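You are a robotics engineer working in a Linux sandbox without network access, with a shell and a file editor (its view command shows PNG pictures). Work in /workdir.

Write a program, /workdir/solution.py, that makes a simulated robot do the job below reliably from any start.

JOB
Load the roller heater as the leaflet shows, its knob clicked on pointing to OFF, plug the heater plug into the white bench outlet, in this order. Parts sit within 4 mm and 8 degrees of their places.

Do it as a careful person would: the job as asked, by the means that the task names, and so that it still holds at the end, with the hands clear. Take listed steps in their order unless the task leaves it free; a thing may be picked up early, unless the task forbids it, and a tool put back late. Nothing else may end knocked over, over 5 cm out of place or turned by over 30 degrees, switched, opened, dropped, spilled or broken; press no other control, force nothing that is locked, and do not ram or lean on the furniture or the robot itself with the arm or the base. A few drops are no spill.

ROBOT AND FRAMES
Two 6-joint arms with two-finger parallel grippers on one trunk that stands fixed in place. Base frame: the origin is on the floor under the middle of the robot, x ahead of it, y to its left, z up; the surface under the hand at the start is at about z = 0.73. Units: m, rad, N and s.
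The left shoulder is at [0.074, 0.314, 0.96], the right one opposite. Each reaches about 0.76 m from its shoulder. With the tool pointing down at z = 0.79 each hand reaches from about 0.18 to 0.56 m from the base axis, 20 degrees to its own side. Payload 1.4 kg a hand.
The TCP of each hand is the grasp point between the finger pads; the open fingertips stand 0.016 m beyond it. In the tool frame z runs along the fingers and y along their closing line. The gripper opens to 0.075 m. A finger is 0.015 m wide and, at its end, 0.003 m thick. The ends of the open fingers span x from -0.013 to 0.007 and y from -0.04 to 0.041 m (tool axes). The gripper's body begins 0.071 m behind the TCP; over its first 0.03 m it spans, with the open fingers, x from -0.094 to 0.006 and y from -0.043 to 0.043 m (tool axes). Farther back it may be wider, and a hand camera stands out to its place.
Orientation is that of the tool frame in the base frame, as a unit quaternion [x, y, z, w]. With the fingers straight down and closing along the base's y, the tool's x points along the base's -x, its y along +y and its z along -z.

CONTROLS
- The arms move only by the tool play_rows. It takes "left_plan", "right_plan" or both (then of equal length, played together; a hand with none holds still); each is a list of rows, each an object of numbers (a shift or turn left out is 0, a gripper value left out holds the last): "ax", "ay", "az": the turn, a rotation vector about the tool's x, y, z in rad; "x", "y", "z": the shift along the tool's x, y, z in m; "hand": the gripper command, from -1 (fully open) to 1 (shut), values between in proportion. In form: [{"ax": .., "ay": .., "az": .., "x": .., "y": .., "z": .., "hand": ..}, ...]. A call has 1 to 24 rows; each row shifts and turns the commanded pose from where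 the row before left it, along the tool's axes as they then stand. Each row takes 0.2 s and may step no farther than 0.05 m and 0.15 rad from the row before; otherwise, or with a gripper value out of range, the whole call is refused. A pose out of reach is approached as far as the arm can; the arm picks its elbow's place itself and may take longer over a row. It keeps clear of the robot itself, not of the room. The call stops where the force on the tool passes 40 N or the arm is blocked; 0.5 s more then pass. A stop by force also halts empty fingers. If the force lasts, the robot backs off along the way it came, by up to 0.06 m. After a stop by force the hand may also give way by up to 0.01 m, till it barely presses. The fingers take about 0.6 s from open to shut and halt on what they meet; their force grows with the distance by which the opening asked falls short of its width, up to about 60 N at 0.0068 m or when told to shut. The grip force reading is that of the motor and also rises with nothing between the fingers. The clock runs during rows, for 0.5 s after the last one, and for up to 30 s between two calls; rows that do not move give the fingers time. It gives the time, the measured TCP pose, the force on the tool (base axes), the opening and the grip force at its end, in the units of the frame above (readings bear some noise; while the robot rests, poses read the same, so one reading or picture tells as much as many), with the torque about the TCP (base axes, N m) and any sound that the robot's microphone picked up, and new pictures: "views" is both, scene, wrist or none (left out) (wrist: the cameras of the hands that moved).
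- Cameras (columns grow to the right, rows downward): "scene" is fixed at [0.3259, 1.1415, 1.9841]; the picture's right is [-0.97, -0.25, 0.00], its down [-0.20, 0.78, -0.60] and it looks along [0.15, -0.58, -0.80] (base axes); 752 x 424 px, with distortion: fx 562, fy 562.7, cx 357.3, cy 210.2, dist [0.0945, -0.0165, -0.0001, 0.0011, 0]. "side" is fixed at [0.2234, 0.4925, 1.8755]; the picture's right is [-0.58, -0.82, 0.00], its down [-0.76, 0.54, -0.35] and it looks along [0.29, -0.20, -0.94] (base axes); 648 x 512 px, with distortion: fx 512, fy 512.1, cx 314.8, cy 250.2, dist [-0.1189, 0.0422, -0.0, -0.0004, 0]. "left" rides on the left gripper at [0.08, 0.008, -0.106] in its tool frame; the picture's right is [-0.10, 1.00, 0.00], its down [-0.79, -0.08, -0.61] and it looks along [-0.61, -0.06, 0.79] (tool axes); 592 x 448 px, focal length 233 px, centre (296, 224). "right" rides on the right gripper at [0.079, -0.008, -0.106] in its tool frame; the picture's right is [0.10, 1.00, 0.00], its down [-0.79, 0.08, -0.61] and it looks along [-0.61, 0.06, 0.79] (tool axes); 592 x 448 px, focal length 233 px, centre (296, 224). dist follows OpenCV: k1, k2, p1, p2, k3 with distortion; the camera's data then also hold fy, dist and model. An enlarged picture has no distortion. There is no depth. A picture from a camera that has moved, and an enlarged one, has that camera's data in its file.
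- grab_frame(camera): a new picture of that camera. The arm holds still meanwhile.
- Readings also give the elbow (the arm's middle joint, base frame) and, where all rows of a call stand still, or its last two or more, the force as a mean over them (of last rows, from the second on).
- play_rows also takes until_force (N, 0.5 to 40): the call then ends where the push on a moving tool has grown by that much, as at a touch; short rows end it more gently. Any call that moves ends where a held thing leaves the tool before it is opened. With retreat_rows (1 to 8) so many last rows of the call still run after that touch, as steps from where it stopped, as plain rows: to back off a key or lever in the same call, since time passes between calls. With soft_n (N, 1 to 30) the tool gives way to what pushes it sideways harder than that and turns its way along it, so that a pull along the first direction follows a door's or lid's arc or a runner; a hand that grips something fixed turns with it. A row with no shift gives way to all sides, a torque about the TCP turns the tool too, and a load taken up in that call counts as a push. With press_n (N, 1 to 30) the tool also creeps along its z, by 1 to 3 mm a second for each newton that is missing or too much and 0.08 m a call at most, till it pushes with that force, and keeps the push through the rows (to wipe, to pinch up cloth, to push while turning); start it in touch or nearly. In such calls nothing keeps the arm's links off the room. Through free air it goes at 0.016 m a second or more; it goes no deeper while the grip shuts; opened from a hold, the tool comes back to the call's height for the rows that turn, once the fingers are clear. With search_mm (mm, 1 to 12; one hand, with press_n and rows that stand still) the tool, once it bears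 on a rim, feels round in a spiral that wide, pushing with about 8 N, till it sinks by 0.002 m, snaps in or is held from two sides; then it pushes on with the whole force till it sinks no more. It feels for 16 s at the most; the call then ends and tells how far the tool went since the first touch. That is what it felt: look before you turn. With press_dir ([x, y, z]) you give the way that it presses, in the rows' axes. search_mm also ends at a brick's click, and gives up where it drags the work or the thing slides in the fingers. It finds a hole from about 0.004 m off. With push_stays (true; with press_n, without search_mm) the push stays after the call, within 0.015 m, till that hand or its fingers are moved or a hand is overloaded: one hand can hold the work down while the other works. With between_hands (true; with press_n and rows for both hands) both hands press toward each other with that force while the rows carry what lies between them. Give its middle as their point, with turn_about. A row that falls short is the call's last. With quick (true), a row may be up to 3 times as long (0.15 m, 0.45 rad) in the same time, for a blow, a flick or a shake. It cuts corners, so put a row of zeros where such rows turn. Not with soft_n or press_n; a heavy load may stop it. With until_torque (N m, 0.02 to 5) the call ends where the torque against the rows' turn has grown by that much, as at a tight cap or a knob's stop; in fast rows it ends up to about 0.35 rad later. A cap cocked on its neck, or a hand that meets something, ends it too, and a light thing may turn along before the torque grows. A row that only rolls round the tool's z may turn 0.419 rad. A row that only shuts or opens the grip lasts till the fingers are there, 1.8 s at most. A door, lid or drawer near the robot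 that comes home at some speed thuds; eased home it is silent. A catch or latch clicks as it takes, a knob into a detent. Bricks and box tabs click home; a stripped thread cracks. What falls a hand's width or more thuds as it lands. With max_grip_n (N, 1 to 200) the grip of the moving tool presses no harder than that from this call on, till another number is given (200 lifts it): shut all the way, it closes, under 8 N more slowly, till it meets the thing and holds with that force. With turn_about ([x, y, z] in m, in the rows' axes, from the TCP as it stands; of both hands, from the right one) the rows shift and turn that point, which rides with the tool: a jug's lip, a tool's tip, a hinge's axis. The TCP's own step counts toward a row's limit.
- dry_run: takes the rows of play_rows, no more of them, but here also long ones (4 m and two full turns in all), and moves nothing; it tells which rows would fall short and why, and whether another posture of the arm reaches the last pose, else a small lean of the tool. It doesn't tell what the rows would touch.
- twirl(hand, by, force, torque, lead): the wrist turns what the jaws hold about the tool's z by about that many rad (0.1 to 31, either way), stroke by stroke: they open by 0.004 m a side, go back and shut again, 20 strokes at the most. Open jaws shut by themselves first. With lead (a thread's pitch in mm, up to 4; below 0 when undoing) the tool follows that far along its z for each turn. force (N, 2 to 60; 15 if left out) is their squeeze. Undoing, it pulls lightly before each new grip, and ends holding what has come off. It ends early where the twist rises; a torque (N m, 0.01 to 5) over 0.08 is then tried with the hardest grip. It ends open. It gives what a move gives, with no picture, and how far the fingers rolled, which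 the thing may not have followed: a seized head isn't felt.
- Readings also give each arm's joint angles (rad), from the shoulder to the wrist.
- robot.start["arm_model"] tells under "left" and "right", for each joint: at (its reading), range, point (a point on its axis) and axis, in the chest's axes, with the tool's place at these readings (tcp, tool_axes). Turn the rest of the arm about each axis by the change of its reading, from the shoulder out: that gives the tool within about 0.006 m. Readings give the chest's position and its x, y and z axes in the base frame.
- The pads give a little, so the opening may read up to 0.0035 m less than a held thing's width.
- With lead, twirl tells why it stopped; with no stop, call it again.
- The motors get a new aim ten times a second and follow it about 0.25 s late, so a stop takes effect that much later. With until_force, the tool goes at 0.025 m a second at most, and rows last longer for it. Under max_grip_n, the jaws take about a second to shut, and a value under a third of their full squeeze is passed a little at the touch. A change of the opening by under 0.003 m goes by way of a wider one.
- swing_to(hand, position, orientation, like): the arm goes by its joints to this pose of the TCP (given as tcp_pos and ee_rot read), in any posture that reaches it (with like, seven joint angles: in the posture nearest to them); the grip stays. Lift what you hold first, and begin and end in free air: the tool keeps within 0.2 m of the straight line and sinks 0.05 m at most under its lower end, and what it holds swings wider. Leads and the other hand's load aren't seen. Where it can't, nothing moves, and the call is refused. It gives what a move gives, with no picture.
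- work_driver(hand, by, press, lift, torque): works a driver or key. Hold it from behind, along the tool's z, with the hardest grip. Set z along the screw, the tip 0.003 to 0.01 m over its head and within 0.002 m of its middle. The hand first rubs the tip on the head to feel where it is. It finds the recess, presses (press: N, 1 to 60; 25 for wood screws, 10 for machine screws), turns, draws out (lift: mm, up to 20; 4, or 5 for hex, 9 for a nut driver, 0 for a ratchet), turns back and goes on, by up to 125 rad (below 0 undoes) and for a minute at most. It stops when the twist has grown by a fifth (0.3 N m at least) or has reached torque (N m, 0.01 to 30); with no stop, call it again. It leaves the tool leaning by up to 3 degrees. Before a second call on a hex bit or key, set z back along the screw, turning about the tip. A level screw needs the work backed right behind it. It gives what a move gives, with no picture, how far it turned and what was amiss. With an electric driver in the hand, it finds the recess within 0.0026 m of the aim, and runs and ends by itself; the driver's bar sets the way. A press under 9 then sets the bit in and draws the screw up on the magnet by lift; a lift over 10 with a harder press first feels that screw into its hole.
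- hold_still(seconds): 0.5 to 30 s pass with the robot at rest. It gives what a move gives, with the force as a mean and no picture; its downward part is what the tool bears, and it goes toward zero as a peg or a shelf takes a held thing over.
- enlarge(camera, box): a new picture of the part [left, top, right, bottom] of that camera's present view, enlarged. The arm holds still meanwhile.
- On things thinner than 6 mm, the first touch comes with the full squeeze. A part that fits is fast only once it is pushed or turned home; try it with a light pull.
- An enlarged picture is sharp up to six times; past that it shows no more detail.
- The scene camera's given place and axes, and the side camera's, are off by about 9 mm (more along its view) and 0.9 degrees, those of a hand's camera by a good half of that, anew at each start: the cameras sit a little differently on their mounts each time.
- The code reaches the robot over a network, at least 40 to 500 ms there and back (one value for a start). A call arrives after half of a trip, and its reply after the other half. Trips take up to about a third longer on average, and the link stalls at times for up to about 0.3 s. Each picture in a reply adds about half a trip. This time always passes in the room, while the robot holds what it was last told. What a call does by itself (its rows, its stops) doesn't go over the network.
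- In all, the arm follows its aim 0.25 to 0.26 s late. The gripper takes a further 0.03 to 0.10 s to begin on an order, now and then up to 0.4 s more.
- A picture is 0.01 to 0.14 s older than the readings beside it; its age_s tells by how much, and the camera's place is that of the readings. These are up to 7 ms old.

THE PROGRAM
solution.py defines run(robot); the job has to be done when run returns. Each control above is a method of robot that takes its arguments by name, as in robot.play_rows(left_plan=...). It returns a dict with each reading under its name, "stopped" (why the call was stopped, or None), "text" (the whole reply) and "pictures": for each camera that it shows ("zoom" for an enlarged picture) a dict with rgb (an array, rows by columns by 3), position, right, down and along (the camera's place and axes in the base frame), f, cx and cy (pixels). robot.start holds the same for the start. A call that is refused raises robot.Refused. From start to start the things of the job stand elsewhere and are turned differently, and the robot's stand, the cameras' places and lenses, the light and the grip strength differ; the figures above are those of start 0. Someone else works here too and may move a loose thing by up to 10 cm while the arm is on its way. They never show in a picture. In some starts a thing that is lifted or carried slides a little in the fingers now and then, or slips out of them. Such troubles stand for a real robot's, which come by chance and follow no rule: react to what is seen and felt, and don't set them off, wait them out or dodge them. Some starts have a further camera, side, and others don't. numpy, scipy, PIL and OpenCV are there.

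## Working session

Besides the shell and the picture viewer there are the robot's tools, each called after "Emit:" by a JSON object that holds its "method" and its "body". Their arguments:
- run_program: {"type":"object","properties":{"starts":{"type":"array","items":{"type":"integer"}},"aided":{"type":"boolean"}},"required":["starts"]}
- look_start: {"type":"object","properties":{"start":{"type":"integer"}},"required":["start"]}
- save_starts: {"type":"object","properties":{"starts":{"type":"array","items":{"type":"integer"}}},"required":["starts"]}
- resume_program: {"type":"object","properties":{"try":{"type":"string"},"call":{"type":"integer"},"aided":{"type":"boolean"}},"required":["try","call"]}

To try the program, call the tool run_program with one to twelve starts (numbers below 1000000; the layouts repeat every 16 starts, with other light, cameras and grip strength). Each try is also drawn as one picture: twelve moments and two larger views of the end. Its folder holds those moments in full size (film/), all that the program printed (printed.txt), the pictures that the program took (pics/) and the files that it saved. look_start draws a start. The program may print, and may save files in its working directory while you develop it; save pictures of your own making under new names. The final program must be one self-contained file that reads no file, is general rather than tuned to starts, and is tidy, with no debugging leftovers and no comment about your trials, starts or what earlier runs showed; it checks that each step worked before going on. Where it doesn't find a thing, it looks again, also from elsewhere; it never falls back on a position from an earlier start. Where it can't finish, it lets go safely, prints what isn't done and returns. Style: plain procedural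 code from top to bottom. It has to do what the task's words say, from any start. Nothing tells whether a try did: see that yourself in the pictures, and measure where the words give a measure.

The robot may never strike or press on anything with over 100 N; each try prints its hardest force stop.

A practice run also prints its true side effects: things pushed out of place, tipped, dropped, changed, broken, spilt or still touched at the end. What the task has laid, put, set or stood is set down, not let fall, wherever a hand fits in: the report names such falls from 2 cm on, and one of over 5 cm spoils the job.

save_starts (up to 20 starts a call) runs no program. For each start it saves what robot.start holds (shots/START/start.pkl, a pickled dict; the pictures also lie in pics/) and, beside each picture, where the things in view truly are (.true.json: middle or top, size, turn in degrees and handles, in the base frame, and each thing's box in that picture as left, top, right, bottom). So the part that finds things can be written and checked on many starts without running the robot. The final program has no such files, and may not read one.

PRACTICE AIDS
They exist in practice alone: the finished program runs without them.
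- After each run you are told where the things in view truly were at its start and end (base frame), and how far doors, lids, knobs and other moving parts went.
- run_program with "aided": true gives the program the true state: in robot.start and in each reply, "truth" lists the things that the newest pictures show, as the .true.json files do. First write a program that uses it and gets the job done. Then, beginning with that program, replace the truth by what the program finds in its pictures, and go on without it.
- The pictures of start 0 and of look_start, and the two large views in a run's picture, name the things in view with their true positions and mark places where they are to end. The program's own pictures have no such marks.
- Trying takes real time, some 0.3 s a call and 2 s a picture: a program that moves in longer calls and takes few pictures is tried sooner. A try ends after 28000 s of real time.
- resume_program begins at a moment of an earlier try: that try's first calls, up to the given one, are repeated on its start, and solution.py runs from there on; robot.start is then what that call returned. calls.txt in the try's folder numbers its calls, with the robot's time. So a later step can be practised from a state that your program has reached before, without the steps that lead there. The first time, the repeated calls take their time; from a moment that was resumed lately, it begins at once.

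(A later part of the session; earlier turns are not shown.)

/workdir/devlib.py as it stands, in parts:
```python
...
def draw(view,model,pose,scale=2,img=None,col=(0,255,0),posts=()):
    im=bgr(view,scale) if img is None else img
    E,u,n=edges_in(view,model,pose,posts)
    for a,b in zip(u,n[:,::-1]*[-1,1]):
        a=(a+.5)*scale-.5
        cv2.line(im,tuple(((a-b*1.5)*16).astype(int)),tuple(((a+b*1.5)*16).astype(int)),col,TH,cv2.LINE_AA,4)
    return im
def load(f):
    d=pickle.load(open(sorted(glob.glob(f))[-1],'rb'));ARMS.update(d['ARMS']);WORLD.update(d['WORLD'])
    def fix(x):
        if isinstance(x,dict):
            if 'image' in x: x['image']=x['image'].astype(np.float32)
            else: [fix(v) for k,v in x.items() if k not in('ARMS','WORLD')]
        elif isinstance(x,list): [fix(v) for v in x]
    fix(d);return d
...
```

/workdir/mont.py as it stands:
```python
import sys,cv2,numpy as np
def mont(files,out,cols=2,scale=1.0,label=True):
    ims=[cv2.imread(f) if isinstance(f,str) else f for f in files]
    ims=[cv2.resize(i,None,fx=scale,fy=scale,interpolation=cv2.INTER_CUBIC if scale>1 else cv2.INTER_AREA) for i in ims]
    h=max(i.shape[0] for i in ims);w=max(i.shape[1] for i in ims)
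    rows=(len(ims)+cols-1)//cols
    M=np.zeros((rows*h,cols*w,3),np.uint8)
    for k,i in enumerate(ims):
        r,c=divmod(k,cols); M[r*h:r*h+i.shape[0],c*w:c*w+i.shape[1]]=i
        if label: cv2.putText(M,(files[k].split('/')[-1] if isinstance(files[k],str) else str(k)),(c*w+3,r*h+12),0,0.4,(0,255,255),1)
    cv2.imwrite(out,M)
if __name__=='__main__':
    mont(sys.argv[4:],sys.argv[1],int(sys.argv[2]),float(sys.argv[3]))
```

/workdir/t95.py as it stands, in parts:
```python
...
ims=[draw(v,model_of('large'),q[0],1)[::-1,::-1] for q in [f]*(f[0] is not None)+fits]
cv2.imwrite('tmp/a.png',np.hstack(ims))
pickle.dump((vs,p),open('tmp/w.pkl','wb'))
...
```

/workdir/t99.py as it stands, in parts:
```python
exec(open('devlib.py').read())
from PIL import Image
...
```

```bash
cd /workdir; cat src/60_handle.py src/70_jobs.py
```

```text
# ---------------------------------------------------------------- taking and putting

GRIP_FORCE = 35
HOVER_Z = BENCH_Z + 0.1


def aligned(kind, pose, like):
    """Of a thing's symmetric poses, the one nearest to another."""
    poses = alike_poses(kind, pose)
    return poses[np.linalg.norm(change_to(poses, like), axis=1).argmin()]


def hover_over(hand, tool, rise=0.045):
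    return raised(hand, tool, max(tool[2, 3] + rise, HOVER_Z))


def approach(robot, hand, thing, goal):
    """Hover over a thing and see where exactly it is. Gives the grasp that serves for its goal, or None."""
    kind = thing["kind"]
    for least in (0.0015, 0.001, 0.0, -0.001):
        planned = thing["pose"]
        grasp = best_grasp(hand, thing, planned, goal)
        note("approach", hand, kind, planned[:3, 3] * 1e3, grasp["rating"], np.arccos(-grasp.get("tool", AXES)[2, 2]) / DEGREE)  #DBG
        if (np.isinf(grasp["rating"]) or not park(robot, other(hand))
                or not travel(robot, hand, hover_over(hand, grasp["tool"]), grasp["gap"])):
            break
        view = look(robot, hand)
        thing["quality"] = 0.0
        notice(view)
        pose, share = fit_at_rest(view, kind, thing["pose"], but=thing)
        if share < 0.7 or kind in ROWS:
            pose, share = best_fit([fit_at_rest(view, kind, thing["pose"], 0.007, thing, widely=True), (pose, share)])
        dump("hover", view=view, pose=pose, kind=kind)  #DBG
        note("hover", share, (pose - planned)[:3, 3] * 1e3)  #DBG
        there = share >= 0.6 if kind in ROWS else share >= 0.5 or confirmed(view, kind, pose, share)
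        if not (there and any(thing is known for known in WORLD["things"])):
            forget(thing)
            break
        pose, offset = aligned(kind, pose, planned), inverse(planned) @ grasp["tool"]
        thing["pose"] = WORLD["heater"] @ inverse(heater_in(view)) @ pose if on_heater(thing) else grounded(kind, pose)
        rated = rating(hand, (thing["pose"] @ offset)[None], grasp["gap"], obstacles(but=thing), least=least)
        if np.linalg.norm((pose - planned)[:2, 3]) < 0.012 and np.isfinite(rated[0]):
            return dict(grasp, tool=pose @ offset)
    return None


def way_in(thing, tool):
    """Where the open fingers come from: square to the cover, which may lean, along their pads to a fallen thing."""
    if thing["kind"] == "cover":
        return thing["pose"][:3, 2]
    return UP if upright(thing["pose"]) else unit(UP - tool[2, 1] * tool[:3, 1])


def take(robot, hand, thing, goal=None):
    """Pick a thing up so that it can be put at its goal. Tells whether the hand holds it."""
    grasp = approach(robot, hand, thing, goal)
    if grasp is None:
        return False
    tool, tight = grasp["tool"], grasp["gap"] - grasp["width"] < 0.01
    back = way_in(thing, tool)
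    above = shifted(tool, 0.025 * back)
    ready = settle(robot, hand, above, 0.001) if tight else move(robot, hand, hover_over(hand, above, 0.005))
    if ready and settle(robot, hand, tool, 0.001 if tight else 0.002, back=back, too_high=0.0015):
        missed = carried(inverse(tool_of(hand)), tool[:3, 3]) * [1, 0, 1]
        held = grip(robot, hand, GRIP_FORCE)
        note("grip", held * 1e3, grasp["width"] * 1e3, change_to(tool_of(hand), tool) * 1e3)  #DBG
        if abs(held - grasp["width"] + 0.001) < 0.004:
            thing.update(state="held", offset=shifted(inverse(grasp["hold"]), missed), width=held)
            ARMS[hand]["load"] = thing
            return True
        set_gap(robot, hand, grasp["gap"])
    thing.setdefault("failures", []).append(tool)
    move(robot, hand, hover_over(hand, above, 0.02))
    return False


def fit_in_hand(view, thing, offset, search=0.005, enough=0.75, loosely=False):
    spread = ([0.002, 0.001, 0.002, 0.01, 0.01, 0.01] if thing["kind"] == "cover" else
              [0.006, 0.004, 0.006, 0.15, 0.2, 0.15] if loosely else [0.004, 0.002, 0.004, 0.03, 0.08, 0.03])
    return fit_thing(view, thing["kind"], view["tool"] @ offset, spread, search, thing, view["tool"][:3, :3], enough)


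def seek_in_hand(view, thing, loosely):
    """Fit the held thing from many guesses of how it may have swung or slid between the pads: a little, or loosely."""
    pinch, axis = pose_at((0, 0, 0.007)), thing["offset"][:3, 2]
    across = unit(np.cross(AXES[1], axis))
    changes = (combinations(np.arange(-3, 4) * 0.25, np.arange(-2, 3) * 0.2, (-0.016, -0.008, 0, 0.008)) if loosely
               else combinations(np.arange(-2, 3) * 0.15, [0], (-0.005, 0, 0.005)))
    guesses = [pinch @ pose_at(turn=swing * AXES[1]) @ pose_at(slide * axis, tilt * across) @ inverse(pinch) @ thing["offset"]
               for swing, tilt, slide in zip(*changes)]
    fits = sorted((fit_in_hand(view, thing, guess, 0.005, 0, loosely) for guess in guesses), key=lambda fit: -fit[1])
    return best_fit(fit_in_hand(view, thing, inverse(view["tool"]) @ pose, 0.0025, 0, loosely) for pose, _ in fits[:6])


def look_at_load(robot, hand, radius=None, around=None):
    """See how the held thing sits in the fingers. Gives the picture, or None if the thing isn't there."""
    thing = ARMS[hand]["load"]
    if thing is None:
        return None
    if radius and around is None:
        around = middle_of(dict(thing, pose=tool_of(hand) @ thing["offset"]))
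    view = look(robot, hand, around if radius else None, radius)
    pose, share = fit_in_hand(view, thing, thing["offset"])
    if share < 0.9 and thing["kind"] in ROWS:
        note("unsure", share)  #DBG
        pose, share = best_fit([(pose, share + 0.02), seek_in_hand(view, thing, False)])
    if share < 0.55 and thing["kind"] == "cover":
        note("cover unseen", share)  #DBG
        pose, share = view["tool"] @ thing["offset"], 0.55    # seen through itself; the fingers' gap tells that it is there
    elif share < (0.72 if thing["kind"] in ROWS else 0.55):
        note("seek in hand", share)  #DBG
        whole = look(robot, hand) if radius else view
        sought, met = seek_in_hand(whole, thing, True)
        dump("seek", view=whole, pose=sought, kind=thing["kind"])  #DBG
        if met > max(share, 0.5) + 0.1:
            pose, share = best_fit([(pose, share), fit_in_hand(view, thing, inverse(whole["tool"]) @ sought, 0.003, 0)])
    dump("load", view=view, pose=pose, kind=thing["kind"])  #DBG
    note("load", share, change_to(inverse(view["tool"]) @ pose, thing["offset"]) * 1e3, ARMS[hand]["gap"] * 1e3)  #DBG
    if share < 0.5 or ARMS[hand]["load"] is None:
        return None
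    thing.update(pose=pose, offset=inverse(view["tool"]) @ pose)
    return view


def heater_in(view):
    """The heater's pose as this picture shows it, in which the arm's errors of the moment cancel."""
    pose, share = fit_or_seek(view, heater_edges, WORLD["heater"], [0.003] * 3 + [0.005] * 3, 0.004, posts(), enough=0.65)
    note("heater", share, change_to(pose, WORLD["heater"]) * 1e3)  #DBG
    return pose if share > 0.35 else WORLD["heater"]


def tool_for(hand, goal):
    """The best tool pose that has the held thing at a goal, or None."""
    thing = ARMS[hand]["load"]
    if thing is None:
        return None
    tools = alike_poses(thing["kind"], goal) @ inverse(thing["offset"])
    rated = rating(hand, tools, min(ARMS[hand]["gap"] + LEAVING_SLACK, OPEN_GAP), obstacles(),
                   lift_for(thing["kind"], goal), least=-0.0015)
    note("tool_for", rated.max())  #DBG
    return tools[rated.argmax()] if np.isfinite(rated.max()) else None


def let_go(robot, hand, pose, slack=LEAVING_SLACK):
    """Open the fingers on the held thing, which then rests at this pose, and lift the hand off it."""
    arm = ARMS[hand]
    if arm["load"] is not None:
        arm["load"].update(pose=pose, state="loose", quality=0.0, missed=0)
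        arm["load"] = None
    play(robot, hand, [arm["command"]] * 2, arm["gap"] + slack + 0.002)
    move(robot, hand, hover_over(hand, tool_of(hand)))


def set_down(robot, hand, spot, even_blind=False):
    """Put the held thing on a free spot of the bench. Tells whether it is there."""
    thing = ARMS[hand]["load"]
    tool, rise = tool_for(hand, spot), 0.04 if weight_in(hand) else 0.07
    if tool is None or not (travel(robot, hand, hover_over(hand, tool, rise)) and (look_at_load(robot, hand) or even_blind)):
        return False
    tool = tool_for(hand, spot)
    if tool is None or not (travel(robot, hand, hover_over(hand, tool, rise))
                            and settle(robot, hand, shifted(tool, 0.01 * UP), 0.004)):
        return False
    spot = tool @ thing["offset"]
    move(robot, hand, shifted(tool, -0.003 * UP), 0.04)
    note("set down", change_to(tool_of(hand), tool) * 1e3, ARMS[hand]["force"])  #DBG
    let_go(robot, hand, pose_at((*spot[:2, 3], BENCH_Z), yaw_of(spot) * UP) if upright(spot) else spot)
    return True


def slide_down(robot, hand, tool, entry):
    """Lower the load to a pose. Tells whether it went in, rather than coming to rest on an edge."""
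    for height in (entry - 0.014, -0.001):
        if height < 0 and weight_in(hand):    # the cover has room round the rollers, but little round the plate
            settle(robot, hand, shifted(tool, 0.009 * UP), 0.0007, 4)
        move(robot, hand, shifted(tool, height * UP), 0.05)
        note("lower", height, change_to(tool_of(hand), tool) * 1e3, ARMS[hand]["force"])  #DBG
        short = (tool_of(hand) - tool)[2, 3] - height
        if short > 0.009:
            return False
    if short > 0.003:
        move(robot, hand, shifted(tool, -(short + 0.001) * UP), 0.05)
    return True


def pressing(hand, force):
    """The command that makes the soft joints press the load down where it is, as straight as the wrist allows."""
    bends = bends_at(hand, true_joints(hand, tool_of(hand)), ARMS[hand]["load"]["offset"])
    down = -force * bends[:, 2]
    sideways = np.linalg.solve(bends[3:5, :2], np.clip(down[3:5], -WRIST_BEND, WRIST_BEND) - down[3:5])
    return chain(hand, joints_for(hand, ARMS[hand]["read"]) + down + bends[:, :2] @ sideways)[0]


def bend_to(robot, hand, command, **options):
    """Take the command to a pose with all joints alike, so that the push keeps its direction."""
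    start, goal = joints_for(hand, np.array([ARMS[hand]["command"], command]))
    steps = np.linspace(start, goal, 2 + int(np.abs(goal - start).sum() / 0.07))[1:]
    play(robot, hand, chain(hand, steps)[0], leash=1.0, **options)


def feel_in(robot, hand, tool, entry):
    """Dip the load toward a close fit, each time where that is likeliest to be, till it sinks in."""
    arm = ARMS[hand]
    WORLD["clicked"] = False
    WORLD["aim"] = tool  #DBG
    dump("aim", tool=tool)  #DBG
    shifts = np.transpose(combinations(*[np.arange(-0.003, 0.0031, 0.00025)] * 2, [0]))
    chances = np.exp(-0.5 * (shifts ** 2).sum(1) / 0.0011 ** 2)
    for attempt in range(14):
        aim = shifted(tool, shifts[chances.argmax()] + (entry - 0.011) * UP)
        way = [shifted(aim, 0.018 * UP)[None], aim[None]]
        if follow(robot, hand, way[not attempt:], 0.04)["stopped"] or arm["load"] is None:
            break
        landed = (tool_of(hand) - tool)[:3, 3]
        note("feel", shifts[chances.argmax(), :2] * 1e3, change_to(tool_of(hand), tool) * 1e3, arm["force"])  #DBG
        if landed[2] < entry - 0.0025:
            return True
        arm["lag"][:2] += 0.5 * (shifts[chances.argmax()] - landed)[:2]
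        chances *= 1 - 0.85 * np.exp(-0.5 * ((shifts - landed)[:, :2] ** 2).sum(1) / 0.0007 ** 2)
    return False


def press_in(robot, hand, forces):
    """Press the load down with these forces in turn till it clicks. Tells whether it did."""
    arm = ARMS[hand]
    for force in forces:
        if arm["load"] is None or WORLD["clicked"]:
            break
        if force < 10:
            bend_to(robot, hand, pressing(hand, force))
        else:
            bend_to(robot, hand, pressing(hand, force + 8), until_force=force)
        note("pushed", force, change_to(tool_of(hand), WORLD["aim"]) * 1e3, arm["force"])  #DBG
        bend_to(robot, hand, shifted(arm["read"], 0.001 * UP))
    return WORLD["clicked"]


def click_on(robot, hand, tool, entry):
    """Feel the knob onto its shaft and press it down. Tells whether it clicked."""
    return feel_in(robot, hand, tool, entry) and press_in(robot, hand, (7, 9, 13, 9, 17))


def hides_peg(view, kind, goal):
    """Whether a roller's colour covers the place of its peg, without reaching out in front of its seat."""
    eye, radius = view["pose"][:3, 3], ROUND[kind][0]
    toward = np.arctan2(*(eye - goal[:3, 3])[1::-1])
    angles, heights = combinations(toward + np.linspace(-0.6, 0.6, 7), np.linspace(0.012, 0.046, 9))
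    outward = np.c_[np.cos(angles), np.sin(angles), 0 * angles]
    face, front = goal[:3, 3] + radius * outward + np.outer(heights, UP), goal[:3, 3] + (radius + 0.008) * outward
    face = face[in_sight(view, face) & ~behind_posts(face, eye, peg_posts())]
    covered, spilt = (flat_colours(view, points, kind)[0].mean() if len(points) else 0 for points in (face, front))
    note("peg", len(face), covered, spilt)  #DBG
    return covered > 0.75 and spilt < 0.6


def put_on_heater(robot, hand, seat):
    """Lower the held thing onto its seat on the heater. Tells whether it sits there."""
    thing = ARMS[hand]["load"]
    kind, goal = thing["kind"], WORLD["heater"] @ seat
    above = lift_for(kind, goal) * UP
    for _ in range(4):
        tool = tool_for(hand, goal)
        if tool is None or not travel(robot, hand, shifted(tool, above)):
            return False
        seat = inverse(WORLD["heater"]) @ aligned(kind, goal, tool @ thing["offset"])
        view = look_at_load(robot, hand, None if kind == "cover" else 0.08, goal[:3, 3] + above)
        if view is None:
            return False
        seen = heater_in(view) @ seat
        tool = seen @ inverse(thing["offset"])
        if not settle(robot, hand, shifted(tool, (ENTRY[kind] + 0.005) * UP)) or ARMS[hand]["load"] is None:
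            continue
        if ((click_on if kind == "knob" else slide_down)(robot, hand, tool, ENTRY[kind])
                and (kind not in ROWS or hides_peg(look(robot, hand), kind, seen))):
            let_go(robot, hand, WORLD["heater"] @ seat, 0.012 if kind in ("knob", "cover") else LEAVING_SLACK)
            return sits(robot, hand, thing, seat)
        move(robot, hand, shifted(tool, above))
    return False


def sits(robot, hand, thing, seat):
    """Look whether a thing sits on its seat, if need be from other sides too, and if so mark it as placed."""
    kind = thing["kind"]
    middle, radius = middle_of(dict(thing, pose=WORLD["heater"] @ seat)), 0.3 if kind == "cover" else 0.09
    for swing in (None, 25, -25):
        view = look(robot, hand, middle, radius) if swing is None else look_from(robot, hand, middle, swing, 40, 0.22, 0, radius)
        if view is None:
            continue
        goal = heater_in(view) @ seat
        pose, share = fit_thing(view, kind, goal, [0.002, 0.002, 0.004, 0.03, 0.03, 0.1], 0.004, thing)
        dump("sits", view=view, pose=pose, kind=kind)  #DBG
        note("sits", share, change_to(pose, goal) * 1e3)  #DBG
        miss = change_to(aligned(kind, pose, goal), goal)
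        on_edge = kind == "cover" and miss[2] > 0.0013
        if (share > 0.5 and np.linalg.norm(miss[:3]) < 0.0032 and np.linalg.norm(miss[3:]) < 6 * DEGREE and not on_edge
                and (kind not in ROWS or hides_peg(view, kind, goal))):
            thing["state"] = "placed"
            return True
        if share > 0.5:
            thing["pose"] = pose
    return False


# ---------------------------------------------------------------- loading the heater

RELAY_COST = 1.5


def free_spots(thing, hand, resting):
    """Poses in which a thing rests so, well inside the bench and with room round it; the handiest come first."""
    kind = thing["kind"]
    near = (0.42, thing["pose"][1, 3] if kind == "cover" else 0.3 if hand == "left" else 0.05)
    turns = (np.arange(-90, 90, 15) if kind == "cover" else [0] if upright(resting) and kind != "knob"
             else np.arange(0, 360, 45))
    front = WORLD["edge"] + (0.115 if kind == "cover" else 0.09)
    x, y, turn = combinations(np.arange(front, -0.03, 0.02), np.arange(-0.42, 0.37, 0.02), turns)
    places = WORLD["heater"] @ tool_pose(np.c_[x, y, 0 * x], turn * DEGREE, np.pi)
    blocks = [(*found[:6], 2.0) for found in obstacles(but=thing)]
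    room = clearance(shifted(places @ resting, UP), points_of(kind), blocks)
    order = np.argsort(np.linalg.norm(places[:, :2, 3] - near, axis=1) - 8 * room)
    spots = []
    for place in places[order[room[order] > 0.015]]:
        if len(spots) < 6 * len(turns) and all(np.linalg.norm(place - spot) > 0.05 for spot in spots):
            spots.append(place)
    return [place @ resting for place in spots]


def onward_rating(thing, spot, goal):
    """How well a thing can be taken on from a spot; one that lies there has to be stood up first."""
    if thing["kind"] == "plug":
        return plug_lifter(thing, spot)[0]
    standing = pose_at((*middle_of(dict(thing, pose=spot))[:2], BENCH_Z))
    return best_grasp("left", thing, spot, goal if upright(spot) else standing)["rating"]


def best_relay(thing, goal):
    """The rating, hand and spot for moving a thing to where it can be taken on to its goal."""
    best, start = (-np.inf, None, None), thing["pose"]
    tables = {hand: takings(hand, thing, start, all_grasps(thing["kind"], start)) for hand in ARMS}
    for resting in resting_poses(thing["kind"])[:2 if upright(start) else 3]:
        for hand, table in tables.items():
            for spot in free_spots(thing, hand, resting) if len(table["rating"]) else []:
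                score = best_of(hand, thing, table, spot)["rating"]
                if score > best[0] + 0.3:
                    best = max(best, (min(score, onward_rating(thing, spot, goal)), hand, spot), key=lambda option: option[0])
                if best[0] > min(table["rating"].max() - 1, -2):
                    break
        if best[0] > -8:
            break
    return best


def relay(robot, thing, goal, direct=-np.inf):
    """Move a thing to a handier spot, if that beats this rating of the direct way. Tells whether that was tried."""
    score, hand, spot = best_relay(thing, goal)
    note("relay", score, hand, None if spot is None else (spot[:3, 3], spot[:3, 2]))  #DBG
    if score - RELAY_COST <= direct:
        return False
    if take(robot, hand, thing, spot) and not set_down(robot, hand, spot):
        put_away(robot, hand)
    return True


def put_away(robot, hand):
    """Set down whatever the hand holds on a free spot, at worst just as it is held. Tells whether the hand is empty."""
    thing = ARMS[hand]["load"]
    if thing is None:
        return True
    as_held = tool_of(hand) @ thing["offset"]
    as_held = shifted(as_held, -np.r_[middle_of(dict(thing, pose=as_held))[:2],
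                                      carried(as_held, points_of(thing["kind"]))[:, 2].min()])
    tries = 3
    for resting in resting_poses(thing["kind"]) + [as_held]:
        for spot in free_spots(thing, hand, resting):
            if tries and tool_for(hand, spot) is not None:
                tries -= 1
                set_down(robot, hand, spot, even_blind=not tries or resting is as_held)
    return ARMS[hand]["load"] is None


def hands_free_and_found(robot, kind):
    """Empty the hands and look again for what has been lost. Tells whether a thing of this kind is at hand."""
    if not all([put_away(robot, hand) for hand in ARMS]):
        return False
    if WORLD["lost"] is not None or not things_of(kind, "loose"):
        search(robot)
    return bool(things_of(kind, "loose"))


def fetch_from_behind(robot):
    """Bring forward the rollers that would be hard to reach over the loaded heater."""
    loaded = [block(WORLD["heater"], PLATE_X - 0.01, PLATE_Y - 0.008, 0, BENCH_Z + SEAT_Z["large"] + ROUND["large"][1])]
    for thing in [thing for kind in ROWS for thing in things_of(kind, "loose")]:
        if carried(inverse(WORLD["heater"]), thing["pose"][:3, 3])[0] > 0:
            WORLD["unexplored"] = loaded
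            score = max(best_grasp(hand, thing, thing["pose"])["rating"] for hand in ARMS)
            WORLD["unexplored"] = []
            note("behind", thing["kind"], thing["pose"][:3, 3], score)  #DBG
            if score < -2 and hands_free_and_found(robot, thing["kind"]):
                relay(robot, thing, WORLD["heater"] @ pose_at((ROWS[thing["kind"]]["x"], 0, SEAT_Z[thing["kind"]])))


def draw_nearer(robot, cover):
    """Pinch the near end of the handle, which is too far off for a square grasp, and draw the cover over the bench."""
    ends = carried(cover["pose"], [(0, sign * (HANDLE[1] - 0.008), HANDLE_Z) for sign in (-1, 1)])
    end = min(ends, key=lambda end: np.linalg.norm(end - SHOULDER["left"]))
    swing, pitch, beyond = combinations(np.arange(-40, 41, 5) * DEGREE, np.arange(60, 81, 2) * DEGREE, (0, 0.004, 0.008))
    tools = backed(tool_pose(end, azimuth("left", end) + swing, pitch), beyond[:, None])
    skew = np.abs(tools[:, :3, 1] @ cover["pose"][:3, 1])
    rated = rating("left", tools, 0.045, obstacles(but=cover) + blocks_of(cover)[:1]) - 5 * skew - 200 * beyond
    tool, spots = tools[rated.argmax()], free_spots(cover, "left", pose_at())
    note("draw", rated.max(), swing[rated.argmax()] / DEGREE, pitch[rated.argmax()] / DEGREE, beyond[rated.argmax()], skew[rated.argmax()])  #DBG
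    if not (np.isfinite(rated.max()) and spots and park(robot, "right") and travel(robot, "left", hover_over("left", tool), 0.045)):
        return
    if settle(robot, "left", tool, 0.002) and grip(robot, "left", 15) > HANDLE[0]:
        note("pinched", ARMS["left"]["gap"])  #DBG
        move(robot, "left", shifted(tool, 0.08 * unit((spots[0] - cover["pose"])[:3, 3] * [1, 1, 0])), 0.05)
        note("drawn", ARMS["left"]["gap"], change_to(tool_of("left"), tool) * 1e3, ARMS["left"]["force"])  #DBG
    set_gap(robot, "left", 0.045)
    move(robot, "left", hover_over("left", tool_of("left")))


def handiest(kind, goal):
    """The loose thing of this kind to take next, and how well the left hand can bring it straight to the goal."""
    loose = sorted(things_of(kind, "loose"), key=lambda thing: np.linalg.norm(middle_of(thing)[:2] - (0.4, 0.3)))
    loose = [thing for thing in loose if on_heater(thing)] or loose
    best = loose[0], -np.inf
    for thing in loose:
        best = max(best, (thing, best_grasp("left", thing, thing["pose"], goal)["rating"]), key=lambda option: option[1])
        if best[1] > -2:
            break
    return best


def load_part(robot, kind, x, y):
    """Bring a thing of this kind to its seat on the heater. Tells whether that worked."""
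    seat, failures = pose_at((x, y, SEAT_Z[kind])), 0
    goal = WORLD["heater"] @ seat
    for _ in range(16):
        if not hands_free_and_found(robot, kind):
            return False
        thing, score = handiest(kind, goal)
        note("load_part", kind, score)  #DBG
        direct = -np.inf if failures > 2 or kind == "knob" and not upright(thing["pose"]) else score
        if direct < -2.5 and relay(robot, thing, goal, direct):
            failures = 0
        elif np.isinf(score):
            if kind == "cover" and upright(thing["pose"]):
                draw_nearer(robot, thing)
            forget(thing)
        elif take(robot, "left", thing, goal) and put_on_heater(robot, "left", seat):
            return True
        else:
            failures += 1
    return False
```

```bash
cd /workdir; cut -c1-200 runs/066_start695/log.txt | grep -v " sight " | head -75; cat > t101.py <<'E'
exec(open('devlib.py').read())
ims=[]
for f in ['d0123_load','d0147_load','d0160_hover','d0170_load','d0170_seek','d0173_load','d0179_load','d0182_load','d0188_load','d0194_load','d0200_load','d0206_load']:
    d=load(f'runs/066_start695/{f}.pkl');v=d['view']
    im=draw(v,edges_of(d['kind']) if 'edges_of' in globals() else MODELS[d['kind']],d['pose'],1)[::-1,::-1].copy()
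    cv2.putText(im,f,(5,20),0,.6,(0,255,255),2);ims.append(cv2.resize(im,(480,363)))
cv2.imwrite('tmp/a.png',np.vstack([np.hstack(ims[i:i+4]) for i in (0,4,8)]))
E
grep -n "def fit_thing" -A12 src/*.py | cut -c1-170
```

```text
 133.9 #85 c13 edge -0.255
 133.9 #85 c13 search ['small'] left (0.38, 0.08, 0.76) 25
 150.7 #89 c13 suspect small 0 None
 150.7 #89 c13 search ['small'] left (0.79, 0.08, 0.76) 25
 155.6 #92 c13 suspect small 0 None
 155.6 #92 c13 search ['small'] left (0.8, 0.33, 0.76) 25
 159.6 #95 c13 suspect small 0 None
 159.6 #95 c13 search ['small'] left (0.34, 0.33, 0.76) 25
 165.1 #98 c14 suspect small 0 None
 165.1 #98 c14 search ['small'] left (0.46, 0.45, 0.76) 25
 168.8 #101 c14 suspect small 0 None
 168.8 #101 c14 search ['small'] left (0.46, 0.66, 0.76) 25
 172.7 #104 c14 suspect small 0 None
 172.7 #104 c14 search ['small'] left (0.68, 0.7, 0.76) 25
 176.8 #107 c15 suspect small 0 None
 176.8 #107 c15 search ['small'] right (0.42, -0.22, 0.76) 25
 186.2 #111 c15 load_part large -1.0035
 186.2 #111 c16 approach left large [380.14 230.44 730.  ] -1.0035 38.0096
 196.0 #115 c16 hover 0.9571 [-1.43 -0.66  0.15]
 199.8 #117 c16 settle left 0 [-2.38 -1.24 -1.09  1.37  6.83  1.07]
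 201.5 #118 c16 settle left 1 [-0.76  0.74  0.42  2.31  2.08  3.45]
 203.6 #119 c16 grip 35.9 37.4 [-0.57  0.05 -1.66 -0.6   6.12  5.55]
 203.6 #119 c16 tool_for -0.9187
 211.9 #123 c17 load 1.0 [ -1.53  -0.06   1.55   2.3  -27.87  -1.73] 35.8
 211.9 #123 c17 heater 0.7944 [ 0.28  0.63  0.38  3.    1.87 -2.51]
 213.1 #124 c17 settle left 0 [-0.13 -3.37  1.52 -1.83 -4.55 -3.79]
 214.8 #125 c17 settle left 1 [ 0.02  1.72  0.68 -1.89 -4.23  2.69]
 216.4 #126 c17 settle left 2 [ 1.37  1.15  2.57 -2.72 -6.6   0.46]
 218.0 #127 c17 settle left 3 [-0.71  1.49 -0.91 -1.8   4.06  1.38]
 219.4 #128 c17 lower 0.0335 [ 0.02 -0.25 36.45  3.03 -4.31  0.45] [-3.5  0.6 -0.3]
 221.4 #129 c17 lower -0.001 [-0.37 -0.24  3.36  1.94 -1.74 -0.74] [ 0.5  0.1 -0.9]
 223.7 #132 c17 peg 28 1.0 0.0
 227.9 #136 c17 heater 0.7545 [ 0.11 -0.12  1.    3.68  1.49 -2.27]
 227.9 #136 c17 sits 0.9508 [-0.63  0.49  0.42 -1.14  5.06  0.27]
 227.9 #136 c17 peg 49 1.0 0.0
 227.9 #136 c17 load_part large -1.5524
 227.9 #136 c17 approach left large [397.02 157.27 730.  ] -1.5524 37.9821
 233.3 #139 c18 hover 0.9857 [-0.55 -1.    0.59]
 237.2 #141 c18 settle left 0 [-2.71 -0.5  -0.41 -0.37  2.9  -3.88]
 238.8 #142 c18 settle left 1 [-0.2  -0.21 -0.49 -1.    2.95 -2.01]
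 240.9 #143 c18 grip 35.7 37.4 [-0.17  0.31 -0.19  1.62 -3.16 -0.44]
 240.9 #143 c18 tool_for -1.3463
 248.6 #147 c18 load 1.0 [ -1.91  -0.21   0.87   4.57 -19.67  -3.44] 35.7
 248.6 #147 c18 heater 0.7476 [ 0.17  0.77  0.15  0.32 -0.19 -0.98]
 250.1 #148 c18 settle left 0 [ 2.04  2.5   0.86 -1.04 -7.95  1.29]
 251.7 #149 c18 settle left 1 [-0.28  0.21 -1.83 -4.22 -0.74  2.16]
 253.1 #150 c18 lower 0.0335 [ 0.22 -0.08 35.07  3.47  7.24 -2.61] [-0.4 -1.   0.4]
 255.2 #151 c18 lower -0.001 [-0.14  0.43  0.4   3.1   5.23 -2.55] [-3.3  0.5  1. ]
 256.4 #153 c18 peg 52 1.0 0.0
 260.4 #157 c18 heater 0.7961 [0.27 0.22 1.01 3.88 1.26 0.08]
 260.4 #157 c18 sits 0.9355 [-0.89  0.13 -0.08  0.82 -0.   -0.01]
 260.4 #157 c18 peg 60 1.0 0.0
 260.4 #157 c18 load_part large -1.7318
 260.4 #157 c19 approach left large [514.     4.05 730.  ] -1.7318 37.9626
 265.6 #160 c19 hover 1.0 [0.27 0.03 0.68]
 269.0 #162 c19 settle left 0 [-3.01  1.22 -4.05 -4.56 10.71 -3.02]
 270.6 #163 c19 settle left 1 [ 1.25 -0.08  0.61 -0.64  4.24  3.85]
 272.7 #164 c19 grip 35.9 37.4 [-1.69 -0.92 -0.7   0.08  4.07 -7.36]
 272.7 #164 c19 tool_for -1.4784
 280.6 #168 c19 unsure 0.3556
 280.6 #168 c19 seek in hand 0.3756
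 282.2 #170 c21 load 0.3756 [11.69 -0.67  4.07  7.44 -3.34 -5.78] 35.0
 282.2 #170 c21 tool_for -0.0454
 282.2 #170 c21 tool_for -0.0454
 289.6 #173 c21 unsure 0.5
 289.6 #173 c21 seek in hand 0.52
 289.6 #173 c22 load 0.52 [-12.02  -1.69  -5.36   3.45 -21.92  -2.6 ] 35.0
 289.6 #173 c22 tool_for -0.0463
 294.4 #175 c22 astray left [  27.05   -3.43   25.76   -6.04 -119.57   -1.85] [-5.2  0.4 13.1]
 294.4 #175 c22 settle left 0 [-26.14   3.64 -25.77   6.52 117.39   2.67]
 294.4 #175 c22 tool_for -0.0495
 294.4 #175 c22 tool_for -0.0495
 297.5 #176 c22 renew [ 0.12  1.2  -0.56  3.07  3.13  7.76]
 298.3 #177 c22 renewed [-0.96  1.62 -1.26  4.71  7.37  9.09]
 299.5 #179 c22 unsure 0.4286
src/42_find.py:314:def fit_thing(view, kind, pose, spread, search=0.004, but=None, axes=AXES, enough=0.75):
src/42_find.py-315-    """Fit a thing's edges from a pose that is off by about search. Gives the pose and the share of edges met."""
src/42_find.py-316-    if kind == "cover":
src/42_find.py-317-        return fit_cover(view, pose, spread, axes)
src/42_find.py-318-    return fit_or_seek(view, model_of(kind), pose, spread, search, posts(but) + peg_posts(), axes, enough)
src/42_find.py-319-
src/42_find.py-320-
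```

```bash
cd /workdir; sed -i "s/edges_of(d\['kind'\]) if 'edges_of' in globals() else MODELS\[d\['kind'\]\]/model_of(d['kind'])/" t101.py; python t101.py
```

```text
(no output)
```

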